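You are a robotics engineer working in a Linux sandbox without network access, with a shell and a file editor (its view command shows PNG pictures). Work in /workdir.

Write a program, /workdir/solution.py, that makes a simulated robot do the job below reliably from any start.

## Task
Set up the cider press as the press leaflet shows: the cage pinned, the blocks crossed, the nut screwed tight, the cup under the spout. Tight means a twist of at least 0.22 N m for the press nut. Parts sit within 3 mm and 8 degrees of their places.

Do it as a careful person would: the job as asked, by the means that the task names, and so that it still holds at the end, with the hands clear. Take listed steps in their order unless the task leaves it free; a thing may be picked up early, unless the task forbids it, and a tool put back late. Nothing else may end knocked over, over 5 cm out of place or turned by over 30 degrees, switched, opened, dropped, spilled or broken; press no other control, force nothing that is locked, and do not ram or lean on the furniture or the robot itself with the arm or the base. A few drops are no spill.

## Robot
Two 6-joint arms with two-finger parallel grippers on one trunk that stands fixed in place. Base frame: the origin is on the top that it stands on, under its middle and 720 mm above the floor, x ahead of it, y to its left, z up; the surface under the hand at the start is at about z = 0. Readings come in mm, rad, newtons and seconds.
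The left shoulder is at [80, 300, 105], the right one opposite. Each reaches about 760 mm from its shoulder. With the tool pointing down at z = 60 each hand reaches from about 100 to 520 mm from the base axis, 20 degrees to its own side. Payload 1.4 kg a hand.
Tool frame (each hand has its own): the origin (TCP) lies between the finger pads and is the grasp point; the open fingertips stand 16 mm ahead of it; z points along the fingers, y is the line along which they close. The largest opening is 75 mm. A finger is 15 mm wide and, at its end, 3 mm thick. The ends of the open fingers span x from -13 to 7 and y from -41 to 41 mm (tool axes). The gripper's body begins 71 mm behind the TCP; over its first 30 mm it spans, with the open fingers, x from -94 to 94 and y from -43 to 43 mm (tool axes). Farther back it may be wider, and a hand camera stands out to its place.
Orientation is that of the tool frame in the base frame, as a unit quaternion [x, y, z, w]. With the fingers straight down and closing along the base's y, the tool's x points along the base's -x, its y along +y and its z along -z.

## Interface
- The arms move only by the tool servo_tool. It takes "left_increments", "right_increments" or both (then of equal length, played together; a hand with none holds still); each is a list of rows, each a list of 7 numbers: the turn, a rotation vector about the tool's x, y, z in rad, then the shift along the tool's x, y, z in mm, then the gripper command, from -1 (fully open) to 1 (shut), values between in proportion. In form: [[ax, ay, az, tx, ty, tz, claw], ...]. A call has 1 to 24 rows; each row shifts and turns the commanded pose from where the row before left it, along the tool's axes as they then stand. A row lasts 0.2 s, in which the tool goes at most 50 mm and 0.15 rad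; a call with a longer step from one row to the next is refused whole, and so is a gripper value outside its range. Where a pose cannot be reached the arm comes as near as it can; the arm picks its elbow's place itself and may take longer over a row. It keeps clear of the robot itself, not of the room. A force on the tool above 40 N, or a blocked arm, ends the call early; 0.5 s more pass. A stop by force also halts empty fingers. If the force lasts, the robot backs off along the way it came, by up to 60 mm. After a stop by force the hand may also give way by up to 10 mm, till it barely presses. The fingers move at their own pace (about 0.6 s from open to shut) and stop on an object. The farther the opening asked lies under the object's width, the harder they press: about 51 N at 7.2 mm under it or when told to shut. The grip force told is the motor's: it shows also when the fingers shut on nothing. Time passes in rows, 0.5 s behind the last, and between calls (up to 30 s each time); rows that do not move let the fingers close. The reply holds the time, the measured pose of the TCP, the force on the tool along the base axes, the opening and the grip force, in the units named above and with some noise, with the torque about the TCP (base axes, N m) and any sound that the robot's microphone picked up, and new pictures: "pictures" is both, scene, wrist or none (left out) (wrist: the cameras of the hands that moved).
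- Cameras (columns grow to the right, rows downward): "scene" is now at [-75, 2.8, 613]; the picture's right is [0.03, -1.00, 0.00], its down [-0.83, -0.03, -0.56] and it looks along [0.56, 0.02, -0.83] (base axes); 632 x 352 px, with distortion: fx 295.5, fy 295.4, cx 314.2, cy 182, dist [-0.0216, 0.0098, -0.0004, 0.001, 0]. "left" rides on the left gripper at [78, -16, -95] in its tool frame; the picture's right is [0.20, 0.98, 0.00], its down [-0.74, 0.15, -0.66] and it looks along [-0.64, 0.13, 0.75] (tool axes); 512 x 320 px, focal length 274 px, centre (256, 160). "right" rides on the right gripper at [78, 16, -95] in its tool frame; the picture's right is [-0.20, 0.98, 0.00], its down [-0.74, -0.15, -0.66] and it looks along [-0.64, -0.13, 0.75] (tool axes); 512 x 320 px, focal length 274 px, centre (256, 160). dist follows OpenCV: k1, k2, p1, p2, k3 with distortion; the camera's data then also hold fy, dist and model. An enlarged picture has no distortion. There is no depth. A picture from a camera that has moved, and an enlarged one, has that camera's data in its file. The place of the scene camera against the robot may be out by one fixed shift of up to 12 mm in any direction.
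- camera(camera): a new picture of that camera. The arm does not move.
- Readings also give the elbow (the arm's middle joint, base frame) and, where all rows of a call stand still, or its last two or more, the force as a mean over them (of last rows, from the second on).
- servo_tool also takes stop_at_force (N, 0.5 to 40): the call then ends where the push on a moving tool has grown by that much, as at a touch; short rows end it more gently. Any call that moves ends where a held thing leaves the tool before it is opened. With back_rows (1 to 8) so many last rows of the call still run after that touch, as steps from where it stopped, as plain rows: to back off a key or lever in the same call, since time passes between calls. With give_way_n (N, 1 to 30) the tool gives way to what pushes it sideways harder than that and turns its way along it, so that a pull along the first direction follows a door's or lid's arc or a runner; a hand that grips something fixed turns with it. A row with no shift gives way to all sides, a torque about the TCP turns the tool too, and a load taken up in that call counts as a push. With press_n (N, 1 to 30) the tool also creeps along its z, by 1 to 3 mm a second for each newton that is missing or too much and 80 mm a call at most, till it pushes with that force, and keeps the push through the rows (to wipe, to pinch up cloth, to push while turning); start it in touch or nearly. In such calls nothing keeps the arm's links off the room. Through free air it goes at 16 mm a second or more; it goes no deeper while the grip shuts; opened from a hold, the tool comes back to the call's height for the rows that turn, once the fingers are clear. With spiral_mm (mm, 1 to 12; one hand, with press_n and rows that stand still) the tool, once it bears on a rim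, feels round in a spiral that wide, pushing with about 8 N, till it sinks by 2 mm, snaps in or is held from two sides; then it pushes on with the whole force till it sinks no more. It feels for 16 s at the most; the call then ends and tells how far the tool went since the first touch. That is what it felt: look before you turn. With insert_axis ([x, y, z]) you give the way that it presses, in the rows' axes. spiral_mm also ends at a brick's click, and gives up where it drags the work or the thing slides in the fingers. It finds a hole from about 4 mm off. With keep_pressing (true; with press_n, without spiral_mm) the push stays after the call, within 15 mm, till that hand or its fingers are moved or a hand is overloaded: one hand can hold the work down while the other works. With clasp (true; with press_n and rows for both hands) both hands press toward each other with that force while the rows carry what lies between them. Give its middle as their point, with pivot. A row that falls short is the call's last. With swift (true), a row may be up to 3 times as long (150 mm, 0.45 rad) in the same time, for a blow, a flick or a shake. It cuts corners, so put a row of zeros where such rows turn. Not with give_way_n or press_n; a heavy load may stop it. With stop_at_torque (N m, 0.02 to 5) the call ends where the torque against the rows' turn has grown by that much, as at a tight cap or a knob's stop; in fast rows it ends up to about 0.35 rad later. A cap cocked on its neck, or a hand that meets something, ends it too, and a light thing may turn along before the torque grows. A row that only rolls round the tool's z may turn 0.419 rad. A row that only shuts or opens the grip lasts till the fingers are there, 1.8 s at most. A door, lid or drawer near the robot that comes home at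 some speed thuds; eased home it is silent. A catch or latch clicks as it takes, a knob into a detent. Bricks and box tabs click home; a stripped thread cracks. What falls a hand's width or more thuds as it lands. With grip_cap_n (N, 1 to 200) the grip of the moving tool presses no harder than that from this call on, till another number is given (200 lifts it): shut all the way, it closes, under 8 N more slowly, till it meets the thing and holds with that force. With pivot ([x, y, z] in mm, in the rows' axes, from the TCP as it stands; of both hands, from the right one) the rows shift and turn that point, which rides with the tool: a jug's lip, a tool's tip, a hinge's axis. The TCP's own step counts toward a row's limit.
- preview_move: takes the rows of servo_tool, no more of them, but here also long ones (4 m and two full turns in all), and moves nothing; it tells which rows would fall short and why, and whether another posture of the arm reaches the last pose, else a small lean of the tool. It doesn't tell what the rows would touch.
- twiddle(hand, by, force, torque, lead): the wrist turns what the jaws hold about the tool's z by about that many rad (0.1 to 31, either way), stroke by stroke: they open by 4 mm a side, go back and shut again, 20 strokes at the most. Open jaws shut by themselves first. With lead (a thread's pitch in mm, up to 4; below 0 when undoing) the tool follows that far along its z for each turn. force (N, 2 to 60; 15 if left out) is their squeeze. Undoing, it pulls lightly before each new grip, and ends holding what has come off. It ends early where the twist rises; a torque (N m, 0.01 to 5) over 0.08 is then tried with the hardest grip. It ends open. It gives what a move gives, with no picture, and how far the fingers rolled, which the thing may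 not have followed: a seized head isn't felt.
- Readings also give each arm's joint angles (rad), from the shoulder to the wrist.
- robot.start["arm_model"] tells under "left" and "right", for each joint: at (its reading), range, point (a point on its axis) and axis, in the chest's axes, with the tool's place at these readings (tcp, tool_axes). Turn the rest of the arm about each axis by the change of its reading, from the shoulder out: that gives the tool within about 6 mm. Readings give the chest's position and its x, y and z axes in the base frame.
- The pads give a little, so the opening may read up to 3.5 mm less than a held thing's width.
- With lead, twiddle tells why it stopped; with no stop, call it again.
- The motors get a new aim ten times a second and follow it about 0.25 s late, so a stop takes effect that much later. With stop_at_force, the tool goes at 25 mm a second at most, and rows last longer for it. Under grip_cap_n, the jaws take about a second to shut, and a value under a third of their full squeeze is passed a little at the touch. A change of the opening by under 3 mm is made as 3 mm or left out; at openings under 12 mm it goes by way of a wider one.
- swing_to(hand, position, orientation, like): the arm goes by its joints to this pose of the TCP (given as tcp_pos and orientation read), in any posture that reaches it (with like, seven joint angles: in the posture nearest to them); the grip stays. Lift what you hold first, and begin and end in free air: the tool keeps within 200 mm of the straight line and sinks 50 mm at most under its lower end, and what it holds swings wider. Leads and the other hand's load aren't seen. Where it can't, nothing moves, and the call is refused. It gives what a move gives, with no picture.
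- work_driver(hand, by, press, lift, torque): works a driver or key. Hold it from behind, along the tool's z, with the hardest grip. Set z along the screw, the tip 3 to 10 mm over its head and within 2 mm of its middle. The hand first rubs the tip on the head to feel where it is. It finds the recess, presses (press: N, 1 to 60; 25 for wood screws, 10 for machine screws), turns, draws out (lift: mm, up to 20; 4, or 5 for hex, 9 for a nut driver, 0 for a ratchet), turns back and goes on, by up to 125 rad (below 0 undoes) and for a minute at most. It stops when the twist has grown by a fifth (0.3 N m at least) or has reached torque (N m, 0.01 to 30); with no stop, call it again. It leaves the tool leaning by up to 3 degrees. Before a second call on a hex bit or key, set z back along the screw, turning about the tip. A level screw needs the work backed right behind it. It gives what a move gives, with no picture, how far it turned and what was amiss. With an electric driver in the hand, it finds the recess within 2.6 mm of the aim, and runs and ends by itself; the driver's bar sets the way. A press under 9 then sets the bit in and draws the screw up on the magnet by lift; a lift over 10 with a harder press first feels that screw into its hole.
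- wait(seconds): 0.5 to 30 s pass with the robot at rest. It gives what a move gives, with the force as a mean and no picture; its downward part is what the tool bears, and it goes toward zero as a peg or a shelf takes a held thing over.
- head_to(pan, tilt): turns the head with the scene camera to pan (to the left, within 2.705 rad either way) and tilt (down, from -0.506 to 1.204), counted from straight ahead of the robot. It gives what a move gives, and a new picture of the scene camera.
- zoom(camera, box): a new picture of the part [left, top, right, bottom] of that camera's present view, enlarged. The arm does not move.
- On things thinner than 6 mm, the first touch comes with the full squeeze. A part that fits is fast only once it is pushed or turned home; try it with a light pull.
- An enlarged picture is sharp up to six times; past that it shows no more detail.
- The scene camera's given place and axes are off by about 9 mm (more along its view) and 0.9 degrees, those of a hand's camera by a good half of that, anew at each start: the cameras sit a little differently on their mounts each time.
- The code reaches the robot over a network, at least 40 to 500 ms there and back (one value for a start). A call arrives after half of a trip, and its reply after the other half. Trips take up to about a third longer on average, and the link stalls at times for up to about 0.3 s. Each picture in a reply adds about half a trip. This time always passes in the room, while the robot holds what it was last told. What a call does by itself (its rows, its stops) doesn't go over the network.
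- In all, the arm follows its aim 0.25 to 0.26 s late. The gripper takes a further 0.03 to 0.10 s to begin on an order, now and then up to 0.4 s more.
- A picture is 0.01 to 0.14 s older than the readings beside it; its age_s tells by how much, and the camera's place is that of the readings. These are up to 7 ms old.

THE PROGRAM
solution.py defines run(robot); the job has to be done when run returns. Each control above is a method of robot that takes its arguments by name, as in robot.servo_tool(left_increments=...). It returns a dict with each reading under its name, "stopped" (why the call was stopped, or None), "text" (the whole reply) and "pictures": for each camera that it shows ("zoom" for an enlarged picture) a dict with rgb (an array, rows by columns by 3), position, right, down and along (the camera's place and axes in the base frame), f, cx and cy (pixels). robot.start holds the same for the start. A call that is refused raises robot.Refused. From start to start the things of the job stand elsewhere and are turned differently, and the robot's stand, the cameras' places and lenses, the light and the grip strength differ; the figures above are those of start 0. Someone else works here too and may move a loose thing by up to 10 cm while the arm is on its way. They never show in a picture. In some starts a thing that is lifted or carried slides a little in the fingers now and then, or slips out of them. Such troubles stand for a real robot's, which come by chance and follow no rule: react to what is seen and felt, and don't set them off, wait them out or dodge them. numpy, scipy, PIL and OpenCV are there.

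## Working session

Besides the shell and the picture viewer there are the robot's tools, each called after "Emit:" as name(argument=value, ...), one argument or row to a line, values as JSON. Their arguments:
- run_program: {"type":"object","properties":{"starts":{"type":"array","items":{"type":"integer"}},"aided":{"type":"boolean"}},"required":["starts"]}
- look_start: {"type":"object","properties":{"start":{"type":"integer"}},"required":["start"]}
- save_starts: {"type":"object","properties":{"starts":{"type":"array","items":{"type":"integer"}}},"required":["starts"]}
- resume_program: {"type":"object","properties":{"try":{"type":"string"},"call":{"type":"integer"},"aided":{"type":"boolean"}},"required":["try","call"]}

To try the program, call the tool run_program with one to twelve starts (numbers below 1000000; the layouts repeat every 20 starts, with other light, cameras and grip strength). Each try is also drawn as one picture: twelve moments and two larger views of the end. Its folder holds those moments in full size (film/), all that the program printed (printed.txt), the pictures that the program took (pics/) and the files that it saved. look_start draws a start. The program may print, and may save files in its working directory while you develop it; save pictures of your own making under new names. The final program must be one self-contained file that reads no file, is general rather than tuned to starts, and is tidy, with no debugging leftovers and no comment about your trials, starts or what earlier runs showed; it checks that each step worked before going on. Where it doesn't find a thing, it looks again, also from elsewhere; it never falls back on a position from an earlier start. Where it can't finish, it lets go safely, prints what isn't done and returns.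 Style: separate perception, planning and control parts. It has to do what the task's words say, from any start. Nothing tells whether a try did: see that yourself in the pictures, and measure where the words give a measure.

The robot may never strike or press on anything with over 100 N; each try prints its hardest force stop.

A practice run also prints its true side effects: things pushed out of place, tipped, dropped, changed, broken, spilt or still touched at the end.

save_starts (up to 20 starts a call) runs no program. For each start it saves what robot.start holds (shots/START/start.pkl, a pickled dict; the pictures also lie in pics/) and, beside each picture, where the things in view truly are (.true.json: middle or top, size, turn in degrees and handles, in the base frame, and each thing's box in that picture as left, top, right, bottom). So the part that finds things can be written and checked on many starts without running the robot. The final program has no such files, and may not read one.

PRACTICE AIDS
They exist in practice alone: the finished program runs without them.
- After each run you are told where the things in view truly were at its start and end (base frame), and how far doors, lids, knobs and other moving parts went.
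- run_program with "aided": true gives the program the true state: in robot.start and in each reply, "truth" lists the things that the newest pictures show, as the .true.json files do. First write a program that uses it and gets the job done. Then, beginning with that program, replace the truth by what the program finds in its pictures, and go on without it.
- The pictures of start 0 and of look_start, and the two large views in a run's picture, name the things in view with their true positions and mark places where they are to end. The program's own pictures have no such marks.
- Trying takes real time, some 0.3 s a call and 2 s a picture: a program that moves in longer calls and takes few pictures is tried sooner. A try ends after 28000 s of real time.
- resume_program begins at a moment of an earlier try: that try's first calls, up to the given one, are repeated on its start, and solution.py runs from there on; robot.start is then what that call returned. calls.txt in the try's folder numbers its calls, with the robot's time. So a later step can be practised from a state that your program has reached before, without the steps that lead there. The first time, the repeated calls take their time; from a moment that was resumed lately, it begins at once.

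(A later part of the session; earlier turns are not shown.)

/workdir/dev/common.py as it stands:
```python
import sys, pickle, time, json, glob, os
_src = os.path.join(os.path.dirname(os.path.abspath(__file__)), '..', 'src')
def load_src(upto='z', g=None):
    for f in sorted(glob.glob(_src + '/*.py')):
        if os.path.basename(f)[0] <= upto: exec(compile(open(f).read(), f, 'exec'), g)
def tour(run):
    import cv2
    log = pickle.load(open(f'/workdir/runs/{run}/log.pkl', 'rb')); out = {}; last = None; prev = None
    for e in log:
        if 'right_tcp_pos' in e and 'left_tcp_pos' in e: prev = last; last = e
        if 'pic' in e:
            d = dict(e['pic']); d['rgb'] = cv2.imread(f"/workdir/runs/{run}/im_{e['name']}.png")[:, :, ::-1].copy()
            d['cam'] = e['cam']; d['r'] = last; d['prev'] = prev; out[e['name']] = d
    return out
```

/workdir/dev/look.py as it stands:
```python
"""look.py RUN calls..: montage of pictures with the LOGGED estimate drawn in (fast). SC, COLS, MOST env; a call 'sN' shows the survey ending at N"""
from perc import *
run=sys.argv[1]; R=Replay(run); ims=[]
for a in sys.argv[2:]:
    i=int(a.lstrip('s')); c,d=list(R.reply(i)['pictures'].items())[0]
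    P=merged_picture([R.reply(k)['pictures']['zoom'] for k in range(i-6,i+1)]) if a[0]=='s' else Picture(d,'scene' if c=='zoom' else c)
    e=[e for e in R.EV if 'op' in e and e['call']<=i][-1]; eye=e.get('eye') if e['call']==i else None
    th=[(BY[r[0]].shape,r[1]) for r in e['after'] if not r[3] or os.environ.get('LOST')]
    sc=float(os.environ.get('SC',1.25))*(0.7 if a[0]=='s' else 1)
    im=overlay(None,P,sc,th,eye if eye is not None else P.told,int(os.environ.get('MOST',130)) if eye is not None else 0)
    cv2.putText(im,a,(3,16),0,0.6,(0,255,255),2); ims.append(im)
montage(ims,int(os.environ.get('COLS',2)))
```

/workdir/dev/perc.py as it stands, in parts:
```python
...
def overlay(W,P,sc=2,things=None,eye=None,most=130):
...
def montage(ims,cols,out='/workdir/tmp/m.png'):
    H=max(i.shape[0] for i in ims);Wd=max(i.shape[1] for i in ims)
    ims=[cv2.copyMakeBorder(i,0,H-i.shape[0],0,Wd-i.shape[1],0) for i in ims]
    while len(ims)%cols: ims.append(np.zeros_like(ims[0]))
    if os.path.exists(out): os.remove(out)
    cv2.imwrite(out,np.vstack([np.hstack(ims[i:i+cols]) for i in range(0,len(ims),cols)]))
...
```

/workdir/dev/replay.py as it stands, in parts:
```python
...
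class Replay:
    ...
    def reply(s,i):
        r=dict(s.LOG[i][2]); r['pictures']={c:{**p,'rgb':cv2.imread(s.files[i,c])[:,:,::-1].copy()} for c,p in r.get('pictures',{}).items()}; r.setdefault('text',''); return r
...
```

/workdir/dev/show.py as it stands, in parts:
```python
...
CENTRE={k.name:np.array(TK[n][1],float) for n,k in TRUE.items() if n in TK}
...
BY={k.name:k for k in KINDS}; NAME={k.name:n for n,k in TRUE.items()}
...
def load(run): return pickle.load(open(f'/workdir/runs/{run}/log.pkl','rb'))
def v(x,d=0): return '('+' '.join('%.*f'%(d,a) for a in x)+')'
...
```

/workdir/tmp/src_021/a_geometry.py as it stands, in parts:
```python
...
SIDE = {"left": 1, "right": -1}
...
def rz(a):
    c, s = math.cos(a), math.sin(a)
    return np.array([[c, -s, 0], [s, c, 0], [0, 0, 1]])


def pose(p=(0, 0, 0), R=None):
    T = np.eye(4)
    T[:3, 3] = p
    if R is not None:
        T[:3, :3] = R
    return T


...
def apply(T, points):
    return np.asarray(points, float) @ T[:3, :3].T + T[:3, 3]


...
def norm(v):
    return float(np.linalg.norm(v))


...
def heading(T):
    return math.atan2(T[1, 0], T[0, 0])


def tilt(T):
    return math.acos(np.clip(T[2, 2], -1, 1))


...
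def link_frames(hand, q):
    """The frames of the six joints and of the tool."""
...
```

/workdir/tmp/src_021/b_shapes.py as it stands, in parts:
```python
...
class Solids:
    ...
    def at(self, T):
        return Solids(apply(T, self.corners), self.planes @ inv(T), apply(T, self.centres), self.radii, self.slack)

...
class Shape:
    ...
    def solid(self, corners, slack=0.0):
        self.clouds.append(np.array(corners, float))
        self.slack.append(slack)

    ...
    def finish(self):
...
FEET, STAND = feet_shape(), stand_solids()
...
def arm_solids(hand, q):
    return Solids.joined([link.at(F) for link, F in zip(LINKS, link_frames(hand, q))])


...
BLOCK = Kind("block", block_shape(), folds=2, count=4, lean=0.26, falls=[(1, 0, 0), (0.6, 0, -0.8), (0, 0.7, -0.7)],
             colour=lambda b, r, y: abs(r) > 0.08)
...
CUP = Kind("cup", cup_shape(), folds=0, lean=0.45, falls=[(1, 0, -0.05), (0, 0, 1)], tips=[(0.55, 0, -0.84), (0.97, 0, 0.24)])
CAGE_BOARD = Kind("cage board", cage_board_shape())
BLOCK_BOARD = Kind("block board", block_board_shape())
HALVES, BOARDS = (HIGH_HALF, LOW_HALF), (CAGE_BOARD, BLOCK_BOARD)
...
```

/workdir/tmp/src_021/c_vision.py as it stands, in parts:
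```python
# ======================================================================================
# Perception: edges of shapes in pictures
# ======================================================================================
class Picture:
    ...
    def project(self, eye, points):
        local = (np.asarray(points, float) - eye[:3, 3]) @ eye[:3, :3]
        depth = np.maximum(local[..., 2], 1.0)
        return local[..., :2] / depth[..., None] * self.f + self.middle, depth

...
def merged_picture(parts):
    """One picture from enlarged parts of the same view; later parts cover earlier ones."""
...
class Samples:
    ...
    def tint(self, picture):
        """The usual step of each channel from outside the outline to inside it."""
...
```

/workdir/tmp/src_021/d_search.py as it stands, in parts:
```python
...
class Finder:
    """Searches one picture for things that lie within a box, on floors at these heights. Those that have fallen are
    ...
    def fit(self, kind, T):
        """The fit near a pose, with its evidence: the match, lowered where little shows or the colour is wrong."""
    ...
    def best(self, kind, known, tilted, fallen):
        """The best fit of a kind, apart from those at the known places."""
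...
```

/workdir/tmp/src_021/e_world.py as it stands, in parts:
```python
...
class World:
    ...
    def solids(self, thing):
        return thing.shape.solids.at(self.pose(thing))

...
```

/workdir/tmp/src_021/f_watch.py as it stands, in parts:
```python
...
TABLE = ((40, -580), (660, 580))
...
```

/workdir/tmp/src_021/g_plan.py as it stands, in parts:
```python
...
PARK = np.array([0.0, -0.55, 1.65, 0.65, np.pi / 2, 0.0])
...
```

```bash
cd /workdir/dev; export OMP_NUM_THREADS=1 OPENBLAS_NUM_THREADS=1; cat > blocks.py <<'EOF'
"""blocks.py RUN KIND from: how the believed and the true places of a kind's loose things change"""
from show import *
LOG,EV=load(sys.argv[1]); k=sys.argv[2]; last=None; lt=None
for i,c in enumerate(LOG):
    if i<int(sys.argv[3]): continue
    tr=[(tuple(int(x) for x in t['centre']),int(t['yaw']),t['tilt']) for t in c[2].get('truth',[]) if t['name']==NAME[k] and t['centre'][2]<60]
    if tr and not set(tr)<=(lt or set()): print(i,'   true',tr); lt=(lt or set())|set(tr)
    for e in EV:
        if e['call']==i and 'op' in e:
            b=[(apply(r[1],CENTRE[k]),np.degrees(heading(r[1])),np.degrees(tilt(r[1])),r[3]) for r in e['after'] if r[0]==k and apply(r[1],CENTRE[k])[2]<60]
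            if last is None or len(b)!=len(last) or any(norm(x[0]-y[0])>4 or x[3]!=y[3] for x,y in zip(b,last)): print(i,e['op'],[v(x[0])+'y%.0f t%.0f'%x[1:3]+'L'*bool(x[3]) for x in b]); last=b
EOF
python3 blocks.py 021_start88 block 0 | cut -c1-200; python3 show.py 021_start85 | tail -8 | cut -c1-250;  python3 blocks.py 021_start85 block 480 | cut -c1-200
```

```text
0    true [((271, -346, 21), -90, 0), ((323, -346, 21), -90, 0), ((375, -346, 21), -90, 0)]
0 calibrate []
5    true [((168, -397, 11), -93, 90), ((271, -346, 21), -90, 0), ((323, -346, 21), -90, 0), ((375, -346, 21), -90, 0)]
12 survey ['(378 -349 17)y90 t0', '(325 -349 17)y90 t0', '(272 -348 19)y90 t0']
19 observe ['(375 -348 20)y90 t1', '(323 -348 20)y90 t1', '(270 -348 20)y90 t0']
23 search ['(375 -348 21)y90 t2', '(323 -348 21)y90 t2', '(270 -348 20)y90 t0', '(396 -442 11)y163 t0']
277 observe ['(374 -347 20)y90 t0', '(323 -348 20)y90 t0', '(271 -348 20)y90 t0', '(397 -441 10)y163 t1L']
357    true [((168, -397, 11), -93, 90), ((271, -346, 21), -90, 0), ((323, -346, 21), -90, 0), ((374, -346, 21), -90, 1)]
358    true [((168, -397, 11), -93, 90), ((271, -346, 21), -90, 0), ((323, -346, 21), -90, 0), ((372, -346, 48), -90, 1)]
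359 observe ['(374 -346 48)y-90 t2', '(322 -347 20)y90 t1', '(270 -347 21)y90 t0', '(397 -441 10)y163 t1L']
361    true [((168, -397, 11), -93, 90), ((271, -346, 21), -90, 0), ((323, -346, 21), -90, 0), ((307, 49, 46), 29, 2)]
361 loosen ['(304 51 46)y30 t1', '(322 -347 20)y90 t1', '(270 -347 21)y90 t0', '(397 -441 10)y163 t1L']
364    true [((168, -397, 11), -93, 90), ((271, -346, 21), -90, 0), ((323, -346, 21), -90, 0), ((302, 47, 37), 30, 2)]
365    true [((168, -397, 11), -93, 90), ((271, -346, 21), -90, 0), ((323, -346, 21), -90, 0), ((302, 48, 39), 30, 2)]
366 observe ['(300 49 39)y30 t0', '(322 -347 20)y90 t1', '(270 -347 21)y90 t0', '(397 -441 10)y163 t1L']
368    true [((168, -397, 11), -93, 90), ((271, -346, 21), -90, 0), ((323, -346, 21), -90, 0), ((302, 48, 13), 30, 1)]
369 observe ['(300 49 13)y30 t0', '(322 -347 20)y90 t1', '(270 -347 21)y90 t0', '(397 -441 10)y163 t1L']
371    true [((168, -397, 11), -93, 90), ((271, -346, 21), -90, 0), ((323, -346, 21), -90, 0), ((303, 49, 13), 30, 1)]
372    true [((168, -397, 11), -93, 90), ((271, -346, 21), -90, 0), ((323, -346, 21), -90, 0), ((303, 48, 11), 31, 0)]
382    true [((168, -397, 11), -93, 90), ((271, -346, 21), -90, 0), ((323, -346, 21), -90, 0), ((304, 47, 11), 31, 1)]
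382 attach ['(303 48 10)y31 t1', '(322 -347 20)y90 t1', '(270 -347 21)y90 t0', '(397 -441 10)y163 t1L']
383    true [((168, -397, 11), -93, 90), ((271, -346, 21), -90, 0), ((323, -346, 21), -90, 0), ((302, 43, 32), 31, 1)]
384 observe ['(301 44 31)y31 t1', '(322 -347 20)y90 t1', '(270 -347 21)y90 t0', '(397 -441 10)y163 t1L']
385 loosen ['(322 -347 20)y90 t1', '(270 -347 21)y90 t0', '(397 -441 10)y163 t1L']
421    true [((168, -397, 11), -93, 90), ((271, -346, 21), -90, 0), ((321, -346, 21), -90, 2)]
422    true [((168, -397, 11), -93, 90), ((271, -346, 21), -90, 0), ((320, -346, 46), -90, 2)]
423 observe ['(321 -346 47)y-90 t2', '(270 -346 21)y90 t0', '(397 -441 10)y163 t1L']
424    true [((168, -397, 11), -93, 90), ((271, -346, 21), -90, 0), ((353, -350, 56), -1, 1)]
424 loosen ['(353 -350 57)y-0 t1', '(270 -346 21)y90 t0', '(397 -441 10)y163 t1L']
427    true [((168, -397, 11), -93, 90), ((271, -346, 21), -90, 0), ((350, -350, 50), 0, 0)]
428 observe ['(349 -350 51)y0 t0', '(270 -347 21)y90 t0', '(397 -441 10)y163 t1L']
430    true [((168, -397, 11), -93, 90), ((271, -346, 21), -90, 0), ((350, -349, 22), 0, 1)]
431 observe ['(350 -350 22)y0 t0', '(270 -347 21)y90 t0', '(397 -441 10)y163 t1L']
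433    true [((168, -397, 11), -93, 90), ((271, -346, 21), -90, 0), ((350, -349, 21), 0, 0)]
444    true [((168, -397, 11), -93, 90), ((271, -346, 21), -90, 0), ((351, -350, 21), 1, 0)]
445    true [((168, -397, 11), -93, 90), ((271, -346, 21), -90, 0), ((348, -350, 47), 1, 1)]
446 observe ['(347 -351 47)y1 t1', '(270 -347 21)y90 t1', '(397 -441 10)y163 t1L']
447 loosen ['(270 -347 21)y90 t1', '(397 -441 10)y163 t1L']
477    true [((168, -397, 11), -93, 90), ((270, -346, 21), -90, 1)]
478    true [((168, -397, 11), -93, 90), ((269, -345, 48), -90, 0)]
479 observe ['(269 -346 51)y-89 t1', '(397 -441 10)y163 t1L']
480 loosen ['(397 -441 10)y163 t1L']
511 survey []
526 search ['(391 -109 20)y157 t10']
529 search ['(564 521 19)y108 t26']
533 observe ['(562 517 16)y110 t27']
534 observe ['(562 517 16)y110 t27L']
541 turn_frame ['(521 499 11)y146 t0L']
554 survey []
564 search ['(434 -348 26)y84 t10']
566 observe ['(441 -349 24)y82 t10']
566 search ['(465 -432 10)y89 t3']
573 observe ['(475 -438 5)y-96 t4']
582 survey ['(485 -444 -1)y-95 t5']
600 survey ['(489 -447 -3)y-95 t8']
690 observe ['(491 -449 -5)y-93 t11L']
700 survey []
453>do far upper block 453>take block right 1.5 464>lower 
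490>do near upper block 490>look_again block 490>look_for block 499>drag block right 511>drag block right 522!do no block is found within reach 522>recover 
532>do near upper block 532>look_again block 532>look_for block 541>drag block right 554>take block right 8.6 via 558!take there is no room for fingers at block 558>recover  568>look_again block 568>look_for block
577>do near upper block 577>look_again block 577>look_for block 587>drag block right 600>drag block right 612>take block right 2.1 614!take block is not where it was 614>recover 
624>do near upper block 624>look_again block 624>look_for block 650!do no block is found within reach 650>recover  660>look_again block 660>look_for block
696>do near upper block 696>look_again block 696>look_for block 728!do no block is found within reach 728>recover 
738>do near upper block 738>look_again block 738>look_for block 769>drag block left 787!drag block did not follow finger 787>recover 
797>do near upper block 797>look_again block 797>look_for block 831>take block right 6.6 via 833!take block is not where it was 833>recover  843>leave 
480    true [((405, -582, 11), -173, 0)]
480 observe ['(406 -586 10)y7 t3']
507    true [((406, -586, 11), -172, 0)]
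507 turn_frame ['(401 -590 11)y28 t0']
508    true [((406, -586, 11), -171, 0)]
510 observe ['(409 -592 7)y16 t5']
518    true [((398, -591, 11), -172, 0)]
518 turn_frame ['(389 -600 11)y36 t0']
520    true [((396, -591, 11), -172, 0)]
521 observe ['(399 -596 8)y8 t3']
550    true [((375, -594, 11), -171, 0)]
550 turn_frame ['(375 -603 11)y32 t0']
553 observe ['(371 -602 7)y15 t4']
556 observe ['(373 -598 9)y12 t4']
596    true [((376, -596, 11), -169, 0)]
596 turn_frame ['(368 -600 11)y32 t0']
598    true [((376, -596, 11), -168, 0)]
599 observe ['(377 -600 9)y10 t3']
608    true [((364, -601, 11), -167, 0)]
608 turn_frame ['(355 -605 11)y28 t0']
609    true [((363, -601, 11), -167, 0)]
610    true [((362, -602, 11), -166, 0)]
611 observe ['(362 -594 14)y42 t10']
614 observe ['(362 -594 14)y42 t10L']
623 survey []
648 search ['(575 535 17)y82 t23']
650 observe ['(577 536 16)y83 t23L']
659 survey []
694 search ['(363 -53 21)y9 t12']
696 observe ['(363 -53 21)y9 t12L']
704 survey []
767 search ['(558 474 19)y94 t28']
769 observe ['(556 467 33)y97 t25']
771 observe ['(557 470 39)y94 t6']
772 observe ['(557 470 39)y94 t6L']
783 turn_frame ['(556 360 11)y76 t0L']
796 survey []
829 search ['(361 -53 20)y10 t12']
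831 observe ['(350 -68 22)y1 t20']
833 observe ['(350 -68 22)y1 t20L']
842 survey []
```

```bash
cd /workdir/dev; export OMP_NUM_THREADS=1 OPENBLAS_NUM_THREADS=1; python3 - <<'EOF'
import sys; sys.path.insert(0,'/workdir/dev')
from show import *
LOG,EV=load('021_start88'); print([(e['call'],e['op'],e['args'][1] if e['op']=='search' else '') for e in EV if e.get('op') in('survey','search') and (e['call']<30 or 500<e['call']<600)])
EOF
SC=1.6 COLS=1 python3 look.py 021_start88 s511
```

```text
[(12, 'survey', ''), (23, 'search', (array([ 270., -450.]), array([ 570., -150.]))), (511, 'survey', ''), (513, 'search', (array([ 270., -370.]), array([570., -70.]))), (515, 'search', (array([ 310., -610.]), array([ 610., -310.]))), (519, 'search', (array([-50., 310.]), array([250., 610.]))), (523, 'search', (array([-10., -50.]), array([290., 250.]))), (526, 'search', (array([ 190., -210.]), array([490.,  90.]))), (529, 'search', (array([350., 390.]), array([650., 690.]))), (554, 'survey', ''), (562, 'survey', ''), (564, 'search', (array([ 270., -370.]), array([570., -70.]))), (566, 'search', (array([ 310., -610.]), array([ 610., -310.]))), (582, 'survey', ''), (590, 'survey', '')]
```

View /workdir/tmp/m.png

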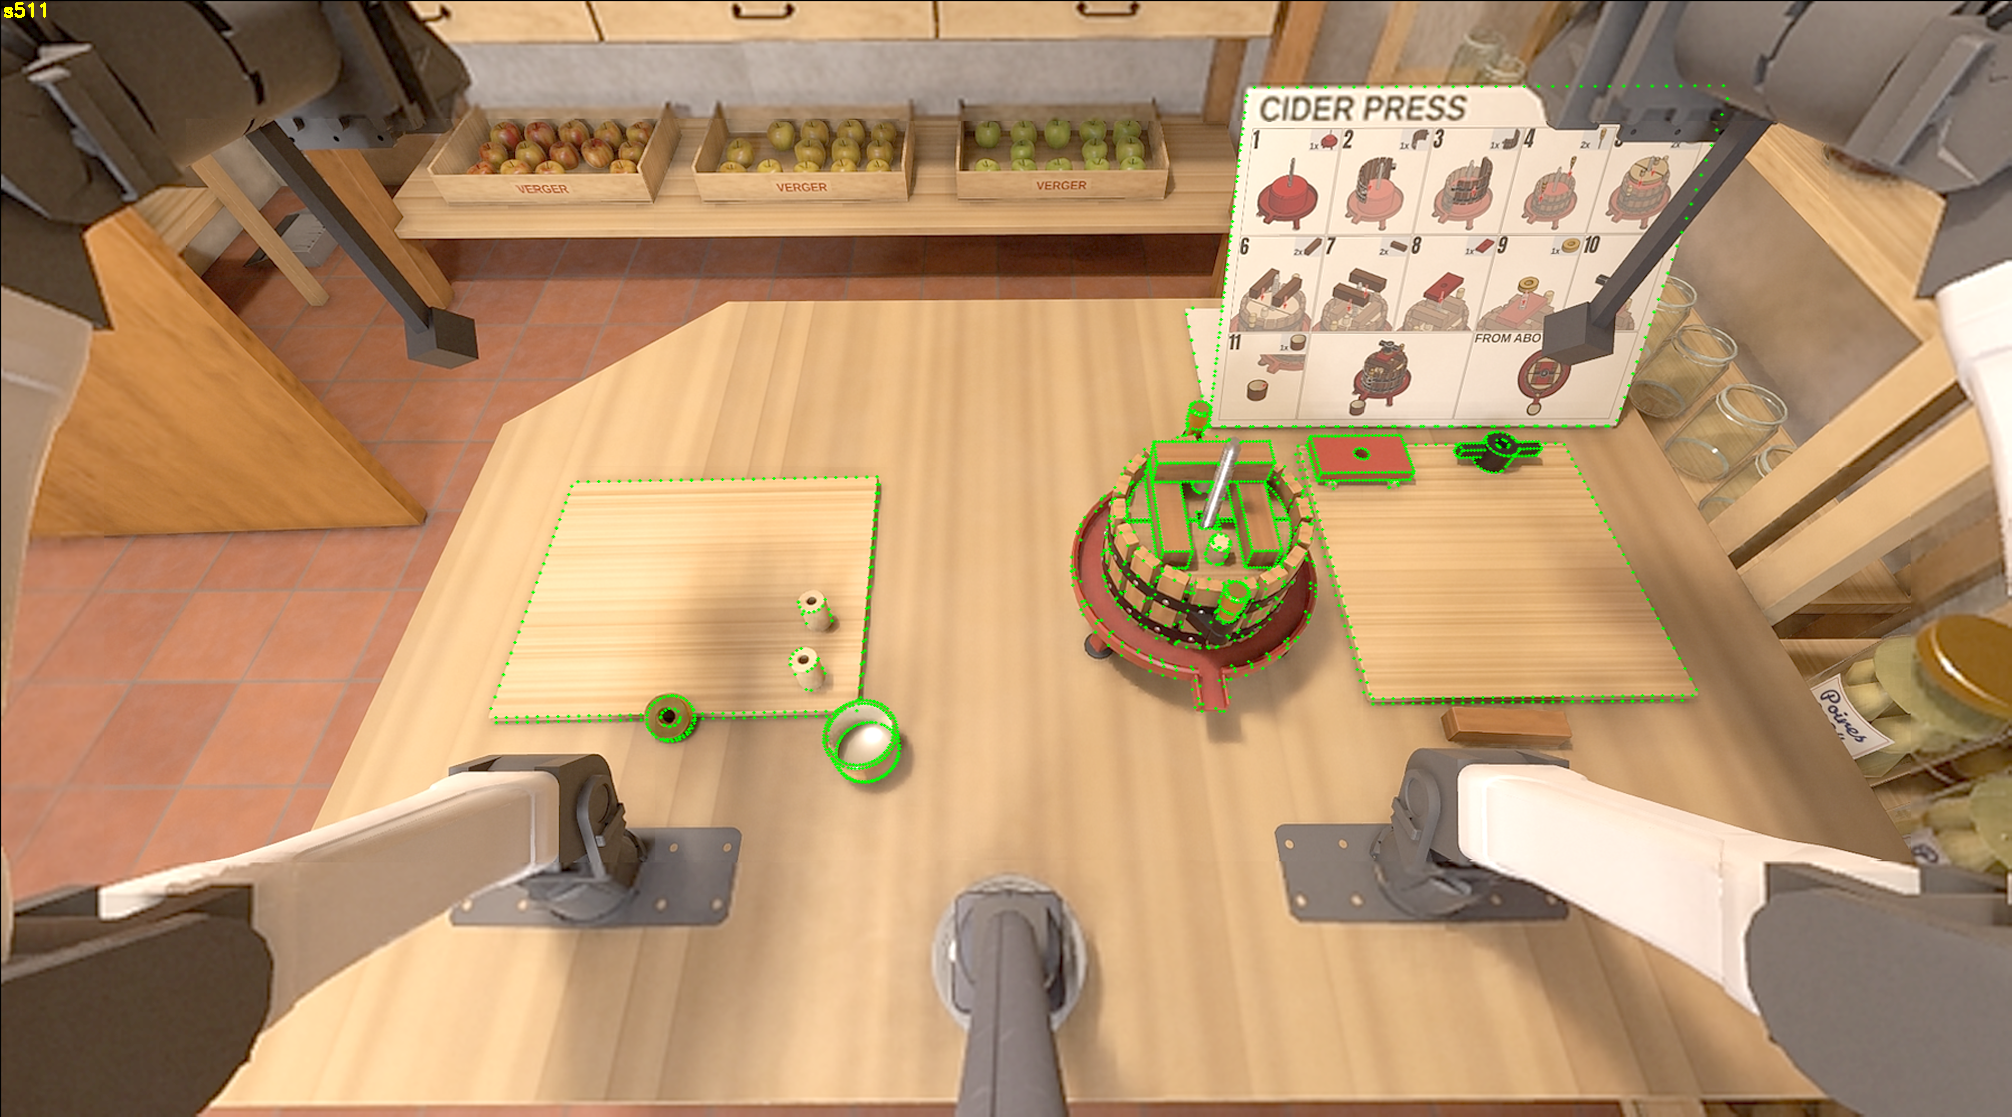

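```bash
cd /workdir/dev; export OMP_NUM_THREADS=1 OPENBLAS_NUM_THREADS=1; cat > /tmp/v.py <<'EOF'
import sys; sys.path.insert(0,'/workdir/dev')
from perc import *
run='021_start88'; R=Replay(run)
for i in (12,511,554):
    P=merged_picture([R.reply(k)['pictures']['zoom'] for k in range(i-6,i+1)])
    e=[e for e in R.EV if 'op' in e and e['call']<=i][-1]; eye=e['eye']
    kn=[(BY[r[0]].shape.solids.at(r[1]),-0.3) for r in e['after'] if r[0] not in('cage board','block board')]+[(STAND,-0.3)]
    for m in (None,2.5,6):
        bl=kn+([(arm_solids(h,PARK),m) for h in SIDE] if m else [])
        F=Finder(P,eye,np.array(TABLE),bl); f=F.fit(BLOCK,pose([168,-397,0],rz(np.radians(-93))))
        print(i,m,'true: ev %.2f match %.2f score %.2f seen %.2f'%(f.evidence,f.match,f.score,f.seen),np.round(f.samples.tint(P),2),apply(f.pose,BLOCK.shape.centre),end=' | ')
        f=F.best(BLOCK,[],False,False); print('best',apply(f.pose,BLOCK.shape.centre).round(),'%.2f'%f.evidence)
    for r in e['after']:
        if r[0]=='block' and r[1][2,3]<50:
            f=Finder(P,eye,np.array(TABLE),[(STAND,-0.3)]).fit(BLOCK,r[1]); print('  other ev %.2f'%f.evidence,np.round(f.samples.tint(P),2))
EOF
python3 /tmp/v.py; grep -n "def tint" -A16 ../src/c_vision.py
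```

```text
12 None true: ev 0.70 match 0.70 score 0.70 seen 1.00 [-0.3  0.3  0.1] [ 170.6 -402.     4.4] | best [ 171. -402.    4.] 0.71
12 2.5 true: ev 0.57 match 0.72 score 0.72 seen 0.40 [-0.1  0.2  0.1] [ 168.8 -400.     8.4] | best [ 168. -399.    9.] 0.58
12 6 true: ev 0.38 match 0.74 score 0.72 seen 0.37 [-1.1 -0.  -0.1] [ 180.2 -402.8    5.6] | best [ 171. -398.   12.] 0.36
  other ev 0.81 [-0.4  0.2  0. ]
  other ev 0.80 [-0.4  0.2  0. ]
  other ev 0.71 [-0.4  0.2  0. ]
511 None true: ev 0.72 match 0.72 score 0.72 seen 1.00 [-0.3  0.3  0.1] [ 169.4 -400.5    7.4] | best [ 170. -402.    5.] 0.72
511 2.5 true: ev 0.58 match 0.72 score 0.72 seen 0.40 [-0.2  0.2  0.1] [ 169.4 -401.     7.4] | best [ 169. -400.    9.] 0.58
511 6 true: ev 0.29 match 0.71 score 0.65 seen 0.37 [-1.1 -0.  -0.1] [ 172.2 -395.8   21.5] | best [ 171. -398.   13.] 0.36
554 None true: ev 0.69 match 0.70 score 0.69 seen 1.00 [-0.3  0.3  0.1] [ 169.8 -401.2    6.2] | best [ 170. -402.    5.] 0.69
554 2.5 true: ev 0.57 match 0.72 score 0.71 seen 0.40 [-0.2  0.2  0.1] [ 168.6 -400.     8.9] | best [ 169. -401.    8.] 0.59
554 6 true: ev 0.29 match 0.70 score 0.64 seen 0.39 [-1.1  0.  -0.1] [ 172.5 -396.7   21.5] | best [ 172. -400.   11.] 0.37
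113:    def tint(self, picture):
114-        """The usual step of each channel from outside the outline to inside it."""
115-        spots, across = self.pixels[self.outline], (self.scale[:, None] * self.normals)[self.outline]
116-        if not len(spots):
117-            return np.zeros(3)
118-        inside, outside = (cv2.remap(picture.channels, at[None].astype(np.float32), None, cv2.INTER_LINEAR)[0]
119-                           for at in (spots - 3 * across, spots + 10 * across))
120-        return np.median(inside - outside, axis=0)
121-
122-
123-def edge_maps(channels, spread, floor=0.05):
124-    """Eight maps, one for each direction of the edge normal, of how near such an edge lies."""
125-    gx, gy = (cv2.Sobel(channels, cv2.CV_32F, *d, scale=0.25) for d in ((1, 0), (0, 1)))
126-    xx, yy, xy = (gx * gx).sum(-1), (gy * gy).sum(-1), (gx * gy).sum(-1)
127-    size, angle = np.sqrt(xx + yy), 0.5 * np.arctan2(2 * xy, xx - yy)
128-    sharp = np.maximum(size - cv2.GaussianBlur(size, (0, 0), 2.5), 0) ** 2
129-    strength = sharp / (sharp + (floor / 2) ** 2)
```

```bash
cd /workdir/dev; export OMP_NUM_THREADS=1 OPENBLAS_NUM_THREADS=1; sed -n 335,392p ../src/b_shapes.py; sed -n 55,112p ../src/c_vision.py; sed -n 135,254p ../src/c_vision.py
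```

```text
        for k in range(4):
            s.edge(A[k], B[k], faces[k - 1], faces[k], 1, DARK, True)
            if n == 0:
                s.edge(A[k], A[(k + 1) % 4], faces[k], UP, 2, DARK, True)
        s.solid(np.vstack([A, B]), slack=(0, 0.5, 1.5, 2)[n])
    s.solid([[x, side * y, z] for x, z in ((7.5, -46), (7.5, -70), (-93, -70), (-93, -47), (-55, -38))
             for y in (3, 27)], slack=3)
    return s.finish()


def palm_solids(hand):
    """In tool axes: the finger rails, the motor, and the camera on its stalk."""
    s = Shape()
    s.brick((-94, 8), (-45, 45), (-62, -90), slack=3)
    s.cylinder(30, -145, -90, (-44, 0), slack=4)
    s.brick((-20, 85), sorted((6 * SIDE[hand], -22 * SIDE[hand])), (-113, -128), slack=5)
    s.brick((74, 108), sorted((SIDE[hand], -33 * SIDE[hand])), (-97, -130), slack=5)
    return s.finish().solids


def link_solids():
    """The solids that ride with each of the first five joints, in that joint's frame."""
    links = [Shape() for _ in range(5)]
    links[0].brick((-38, 55), (-42, 42), (-60, 36), slack=5)
    links[1].brick((-26, 26), (-30, 30), (30, 200), slack=8)
    links[1].brick((-36, 36), (-46, 46), (185, 300), slack=8)
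    links[2].brick((-88, 20), (-36, 36), (-30, 75), slack=8)
    links[2].brick((-84, -36), (-26, 26), (75, 210), slack=8)
    links[2].brick((-92, -28), (-38, 38), (200, 277), slack=8)
    links[3].brick((-85, 34), (-38, 38), (0, 104), slack=6)
    links[4].brick((-42, 42), (-33, 33), (-32, 30), slack=6)
    return [s.finish().solids for s in links]


def feet_shape():
    """The plates on which the arms stand."""
    s = Shape()
    for y in (300, -300):
        s.box(23.8, 93.3, y - 98.7, y + 98.7, 0, 3, weights=(0.5, 0, 1), look=DARK)
    return s.finish()


def stand_solids():
    """The feet of both arms and the column of the head."""
    s = Shape()
    for y in (300, -300):
        s.brick((22, 96), (y - 101, y + 101), (0, 4), slack=2)
        s.brick((22, 98), (y - 40, y + 40), (0, 60), slack=4)
    s.cylinder(50, 0, 20, slack=5)
    s.solid([[x + dx, y, z] for x, z in ((0, 0), (-110, 480)) for dx in (-45, 35) for y in (-40, 40)], slack=10)
    return s.finish().solids


PIN_HOLDERS = ((-94.5, -109.5), (-39.5, -109.5))
FINGERS = {side: finger_shape(side) for side in (1, -1)}
PALMS = {hand: palm_solids(hand) for hand in SIDE}
LINKS = link_solids()
FEET, STAND = feet_shape(), stand_solids()
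    middle = np.array([base["cx"], base["cy"]]) * grow
    rgb = np.zeros((size[1], size[0], 3), np.uint8)
    for part in parts:
        scale = f / part["f"]
        corner = middle - 0.5 - scale * (np.array([part["cx"], part["cy"]]) - 0.5)
        cv2.warpAffine(np.ascontiguousarray(part["rgb"]), np.column_stack([scale * np.eye(2), corner]), tuple(size),
                       rgb, cv2.INTER_CUBIC, cv2.BORDER_TRANSPARENT)
    return Picture({**base, "rgb": rgb, "f": f, "cx": middle[0], "cy": middle[1]}, "scene")


def shown_edges(shape, eye_at):
    """Which edges face an eye at this place in the shape's frame, and which are outlines."""
    toward = unit(eye_at - (shape.a + shape.b) / 2)
    facing1, facing2 = (toward * shape.n1).sum(1), (toward * shape.n2).sum(1)
    outline = (facing1 > 0) != (facing2 > 0)
    return np.nonzero(outline | (~shape.smooth & (np.minimum(facing1, facing2) > 0.08)))[0], outline


class Samples:
    """Points along the edges of a shape that a picture should show."""

    def __init__(self, shape, T, picture, eye, blockers=(), most=260):
        eye_local = apply(inv(T), eye[:3, 3])
        shown, outline = shown_edges(shape, eye_local)
        (a, depth_a), (b, depth_b) = (picture.project(eye, apply(T, p[shown])) for p in (shape.a, shape.b))
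        ahead = np.minimum(depth_a, depth_b) > 15
        outside = ((np.maximum(a, b) < 0) | (np.minimum(a, b) > [picture.width, picture.height])).any(1)
        lengths = np.linalg.norm(b - a, axis=1) * ahead
        whole, lengths = lengths.sum(), lengths * ~outside
        self.spacing = max(3.0, lengths.sum() / (1.6 * most))
        k, share = spread_over(lengths, self.spacing)
        index = shown[k]
        local = shape.a[index] + share[:, None] * (shape.b - shape.a)[index]
        points = apply(T, local)
        pixels, depth = picture.project(eye, points)
        outward = (shape.n1 + shape.n2)[index]
        keep = picture.holds(pixels)
        self.framed = keep.sum() * self.spacing / max(whole, 1.0)
        keep[keep] = ~shape.solids.hide(local[keep], eye_local, -0.6)
        self.in_view = keep.sum()
        for solids, margin in blockers:
            keep[keep] = ~solids.hide(points[keep], eye[:3, 3], margin)
        normals = unit((b - a)[k][:, ::-1] * [1, -1])
        beyond = picture.project(eye, apply(T, local + 0.2 * outward))[0] - pixels
        normals *= np.where((beyond * normals).sum(1) < 0, -1, 1)[:, None]
        self.index, self.share, self.local, self.points = index[keep], share[keep], local[keep], points[keep]
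        self.pixels, self.depth, self.normals = pixels[keep], depth[keep], normals[keep]
        self.outline = outline[self.index]
        self.look = np.where(self.outline, shape.look[self.index], PLAIN)
        self.weight = shape.weight[self.index] * np.where(self.outline, 1, 0.6)
        self.scale = picture.f / self.depth
        flat = (self.pixels - picture.middle) / picture.f
        pull = np.column_stack([self.normals, -(self.normals * flat).sum(1)]) * self.scale[:, None] @ eye[:3, :3].T
        self.jacobian = np.hstack([pull, np.cross(self.points, pull)])

    def __len__(self):
        return len(self.index)

        near = cv2.GaussianBlur(cv2.dilate(strength * share[sector], kernel), (0, 0), 0.7 * spread)
        maps.append(near - 0.5 * cv2.blur(near, (10 * spread + 1,) * 2))
    return maps


def sectors(normals):
    return np.round(np.arctan2(normals[:, 1], normals[:, 0]) * 8 / np.pi).astype(int) % 8


def peaks(score, count, apart):
    """The best few maxima of a map as (value, column, row)."""
    score, found = score.copy(), []
    for _ in range(count):
        _, value, _, (x, y) = cv2.minMaxLoc(score)
        found.append((value, x, y))
        cv2.circle(score, (x, y), apart, -9, -1)
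    return found


def likely_shifts(picture, samples, shift_cov, slack):
    """Shifts in the picture that lay the samples on edges; `slack` is the misfit left after shifting."""
    shrink = float(np.clip(slack / 1.5, 1, 4))
    reach = int(min(3.2 * math.sqrt(np.linalg.eigvalsh(shift_cov)[1]), 260) / shrink) + 2
    spots = samples.pixels / shrink
    corner = np.floor(spots.min(0)) - reach
    size = (np.ceil(spots.max(0)) - corner).astype(int) + reach + 2
    source = picture.channels if shrink < 1.3 else cv2.GaussianBlur(picture.channels, (0, 0), 0.4 * shrink)
    patch = cv2.warpAffine(source, np.array([[shrink, 0, corner[0] * shrink], [0, shrink, corner[1] * shrink]]),
                           tuple(size), flags=cv2.WARP_INVERSE_MAP | cv2.INTER_LINEAR, borderMode=cv2.BORDER_REPLICATE)
    maps, span = edge_maps(patch, 1 if slack < 1.5 else 2), 2 * reach + 1
    score = np.zeros((span, span), np.float32)
    for (x, y), k, weight in zip(np.round(spots - corner).astype(int) - reach, sectors(samples.normals), samples.weight):
        score += weight * maps[k][y:y + span, x:x + span]
    shifts = np.stack(np.meshgrid(*[np.arange(-reach, reach + 1) * shrink] * 2), -1)
    far = ((shifts @ np.linalg.inv(shift_cov)) * shifts).sum(-1)
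    best = peaks((score / samples.weight.sum() - 0.004 * far).astype(np.float32), 3, 4)
    return [shifts[y, x] for value, x, y in best if value >= best[0][0] - 0.08]


class Fit:
    """Where a picture shows a shape. Twists are the shape's, against the eye, in the shape's own axes."""

    SCATTER = np.vstack([np.zeros(6), np.random.default_rng(0).normal(size=(39, 6))])

    def __init__(self, shape, T, picture, eye, cov, blockers=(), shifts=True):
        self.shape, self.prior, self.picture, self.eye, self.blockers = shape, T, picture, eye, blockers
        self.cov, self.stiffness = cov, np.linalg.inv(cov + 1e-10 * np.eye(6))
        self.pose, self.twist, self.match, self.seen, self.score = T, np.zeros(6), 0.0, 0.0, -1.0
        self.samples = samples = Samples(shape, T, picture, eye, blockers)
        if len(samples) < 10:
            return
        starts = self.starts(samples) if shifts else [(np.zeros(6), cov)]
        tries = [self.refine(start, spread, 40) for start, spread in starts]
        tries = [t for t in tries if t]
        result = max(tries, key=lambda t: t["score"]) if tries else None
        for reach in (5, 3):
            result = result and self.refine(result["twist"], result["cov"] * 30, 8 if reach > 3 else 1, reach)
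        if result:
            self.__dict__.update(result)

    def starts(self, samples):
        J = samples.jacobian @ adjoint(self.prior)
        if np.sqrt(((J @ self.cov) * J).sum(1)).mean() < 3.5:
            return [(np.zeros(6), self.cov)]
        middle, step = samples.local.mean(0), np.diag([0.1] * 3 + [0.001] * 3)
        here = self.picture.project(self.eye, apply(self.prior, middle))[0]
        A = np.array([(self.picture.project(self.eye, apply(moved(self.prior, d), middle))[0] - here) / d.sum()
                      for d in step]).T
        shift_cov = A @ self.cov @ A.T + 4 * np.eye(2)
        gain = self.cov @ A.T @ np.linalg.inv(shift_cov)
        left = self.cov - gain @ A @ self.cov
        slack = math.sqrt(max(((J @ left) * J).sum(1).mean() - 3.5, 0.5))
        return [(gain @ shift, left) for shift in likely_shifts(self.picture, samples, shift_cov, slack)]

    def refine(self, start, spread, count, reach=None):
        """Draws `count` scattered guesses onto the nearest edges and keeps the best."""
        T = moved(self.prior, start)
        samples = Samples(self.shape, T, self.picture, self.eye, self.blockers)
        if len(samples) < 10:
            return None
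        J = samples.jacobian @ adjoint(T)
        values, vectors = np.linalg.eigh(spread)
        guesses = self.SCATTER[:count] @ (vectors * np.sqrt(values.clip(0))).T
        sigma = np.sqrt(((J @ spread) * J).sum(1).mean())
        reach = reach or int(np.clip(3 * sigma + 2, 4, 36))
        strength, offset = self.picture.steps_across(samples.pixels, samples.normals, samples.look, reach)
        order = np.argsort(-strength, axis=1)[:, :2 + reach // 5]
        strength, offset = (np.take_along_axis(v, order, 1).astype(np.float32) for v in (strength, offset))
        noise = np.hypot(0.45, 0.22 * samples.scale)
        trust = samples.weight * np.minimum(samples.spacing / samples.scale / 6, 1) / noise ** 2
        outer = (J[:, :, None] * J[:, None]).reshape(-1, 36)
        for widening in np.geomspace(max(reach / 6, 0.8), 0.3, 7 if count > 1 else 4):
            width = np.hypot(widening, 1.5 * noise).astype(np.float32)
            miss = (offset - (guesses @ J.T).astype(np.float32)[..., None]) / width[:, None]
            pull = strength ** 2 * np.exp(-0.5 * miss ** 2)
            total = pull.sum(-1)
            weight = trust * total / (total + 0.3)
            information = (weight @ outer).reshape(-1, 6, 6)
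            drive = (weight * (pull * offset).sum(-1) / (total + 1e-9)) @ J
            guesses = np.linalg.solve(information + self.stiffness, (drive - self.stiffness @ start)[..., None])[..., 0]
        miss = (offset - (guesses @ J.T)[..., None]) / (2 * noise[:, None])
        hit = (strength * np.exp(-0.5 * miss ** 2)).max(-1)
        match = hit @ samples.weight / samples.weight.sum()
        far = (((start + guesses) @ self.stiffness) * (start + guesses)).sum(1)
        score = match - 0.003 * far
        k = score.argmax()
        found = moved(T, guesses[k])
        return {"pose": found, "twist": twist_between(self.prior, found), "match": match[k], "score": score[k],
                "far": far[k], "information": information[k], "drive": drive[k] + information[k] @ start,
                "cov": np.linalg.inv(information[k] + self.stiffness), "samples": samples, "hit": hit[k],
                "seen": len(samples) / max(samples.in_view, 1)}


def mark_shows(kind, T, picture, eye, blockers):
    """How strongly the edges that tell a kind from its look-alikes show at this pose."""
    samples = Samples(kind.mark, T, picture, eye, [(kind.shape.solids.at(T), -0.8), *blockers], most=80)
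    if len(samples) < 6:
        return 0.35
    strength = picture.steps_across(samples.pixels, samples.normals, samples.look, 1 + int(samples.scale.mean()))[0]
    return strength.max(1) @ samples.weight / samples.weight.sum()
```

```bash
cd /workdir/dev; export OMP_NUM_THREADS=1 OPENBLAS_NUM_THREADS=1; SC=1.0 COLS=3 python3 look.py 021_start88 23 526 529 564 566 573
```

```text
(no output)
```

View /workdir/tmp/m.png

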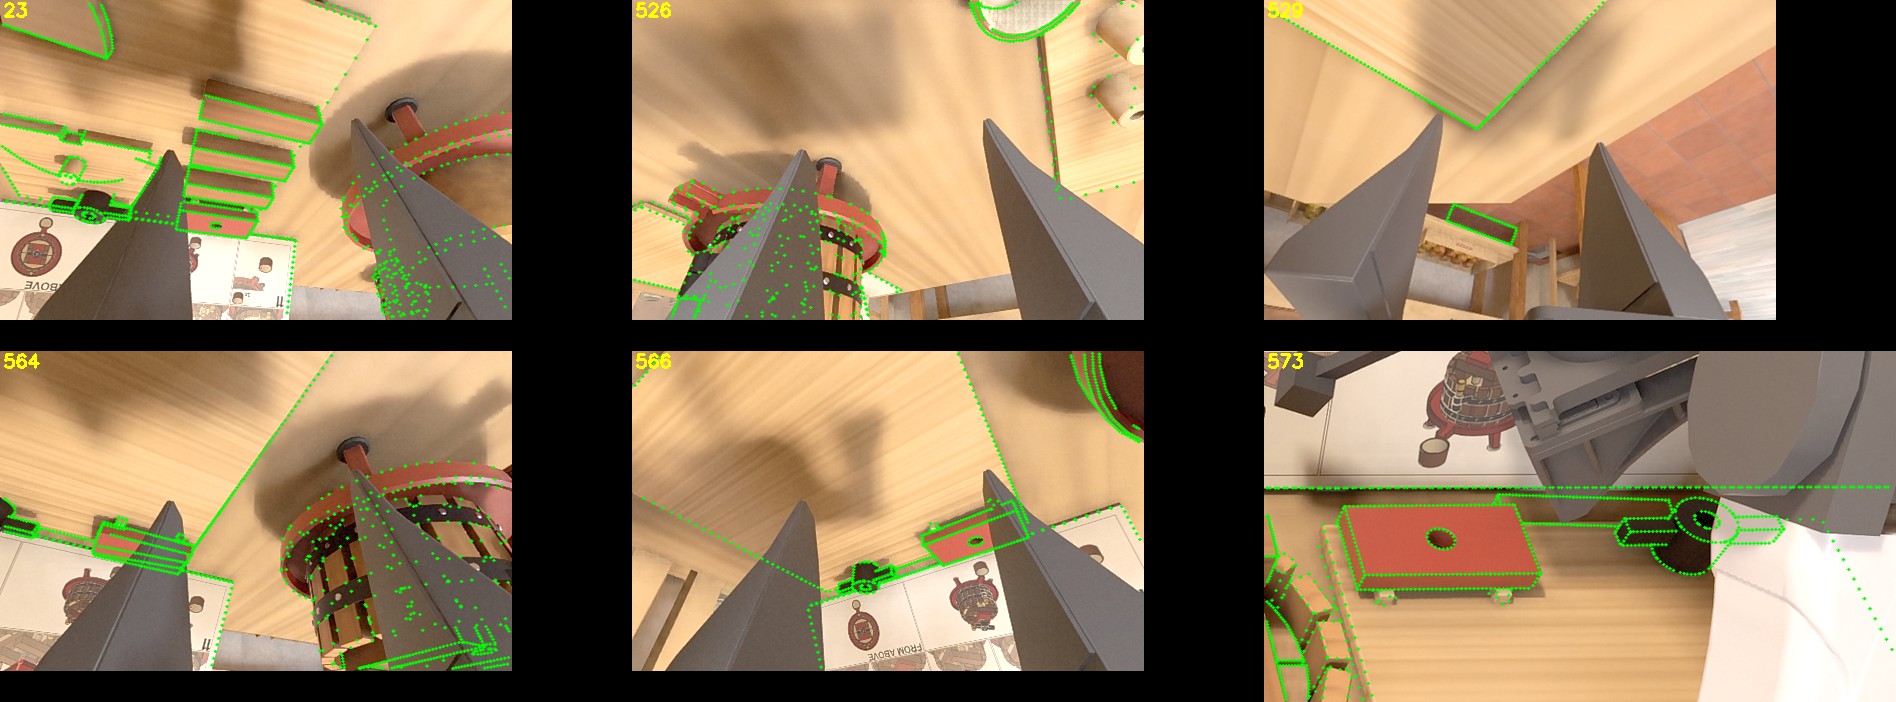

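```bash
cd /workdir/dev; export OMP_NUM_THREADS=1 OPENBLAS_NUM_THREADS=1; grep -n "def robot_solids" -A8 ../src/e_world.py; cat > /tmp/v.py <<'EOF'
import sys; sys.path.insert(0,'/workdir/dev')
from perc import *
ims=[]
for run,i in (('021_start88',511),('021_start85',498)):
    R=Replay(run); i=[e['call'] for e in R.EV if e.get('op')=='survey'][1]
    P=merged_picture([R.reply(k)['pictures']['zoom'] for k in range(i-6,i+1)])
    e=[e for e in R.EV if 'op' in e and e['call']<=i][-1]; eye=e['eye']; im=overlay(None,P,1,most=0)
    for h in SIDE:
        F=link_frames(h,PARK)
        s=Shape(); s.solid([[x,y,z] for x,z in ((-38,-60),(40,-60),(40,10),(18,33),(-38,33)) for y in (-40,40)])
        for S,col in ((arm_solids(h,PARK),(0,0,255)),(s.finish().solids.at(F[0]),(255,0,0))):
            for px,d in zip(*P.project(eye,S.corners)):
                if d.min()>20: cv2.polylines(im,[cv2.convexHull(px.astype('i4'))],True,col,1,cv2.LINE_AA)
    H,Wd=im.shape[:2]; ims+=[cv2.resize(im[int(H*.6):,:int(Wd*.42)],None,fx=1,fy=1),im[int(H*.6):,int(Wd*.58):]]
montage(ims,2)
EOF
python3 /tmp/v.py
```

```text
165:    def robot_solids(self, hands=SIDE):
166-        return Solids.joined([solids for hand in hands for solids in (
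167-            arm_solids(hand, self.joints(hand)), gripper_solids(hand, round(self.gap[hand])).at(self.tool(hand)))])
168-
169-    # ---- the cameras
170-
171-    def eye(self, picture):
172-        if picture.camera == "scene":
173-            return picture.told @ self.filter.value["scene"]
```

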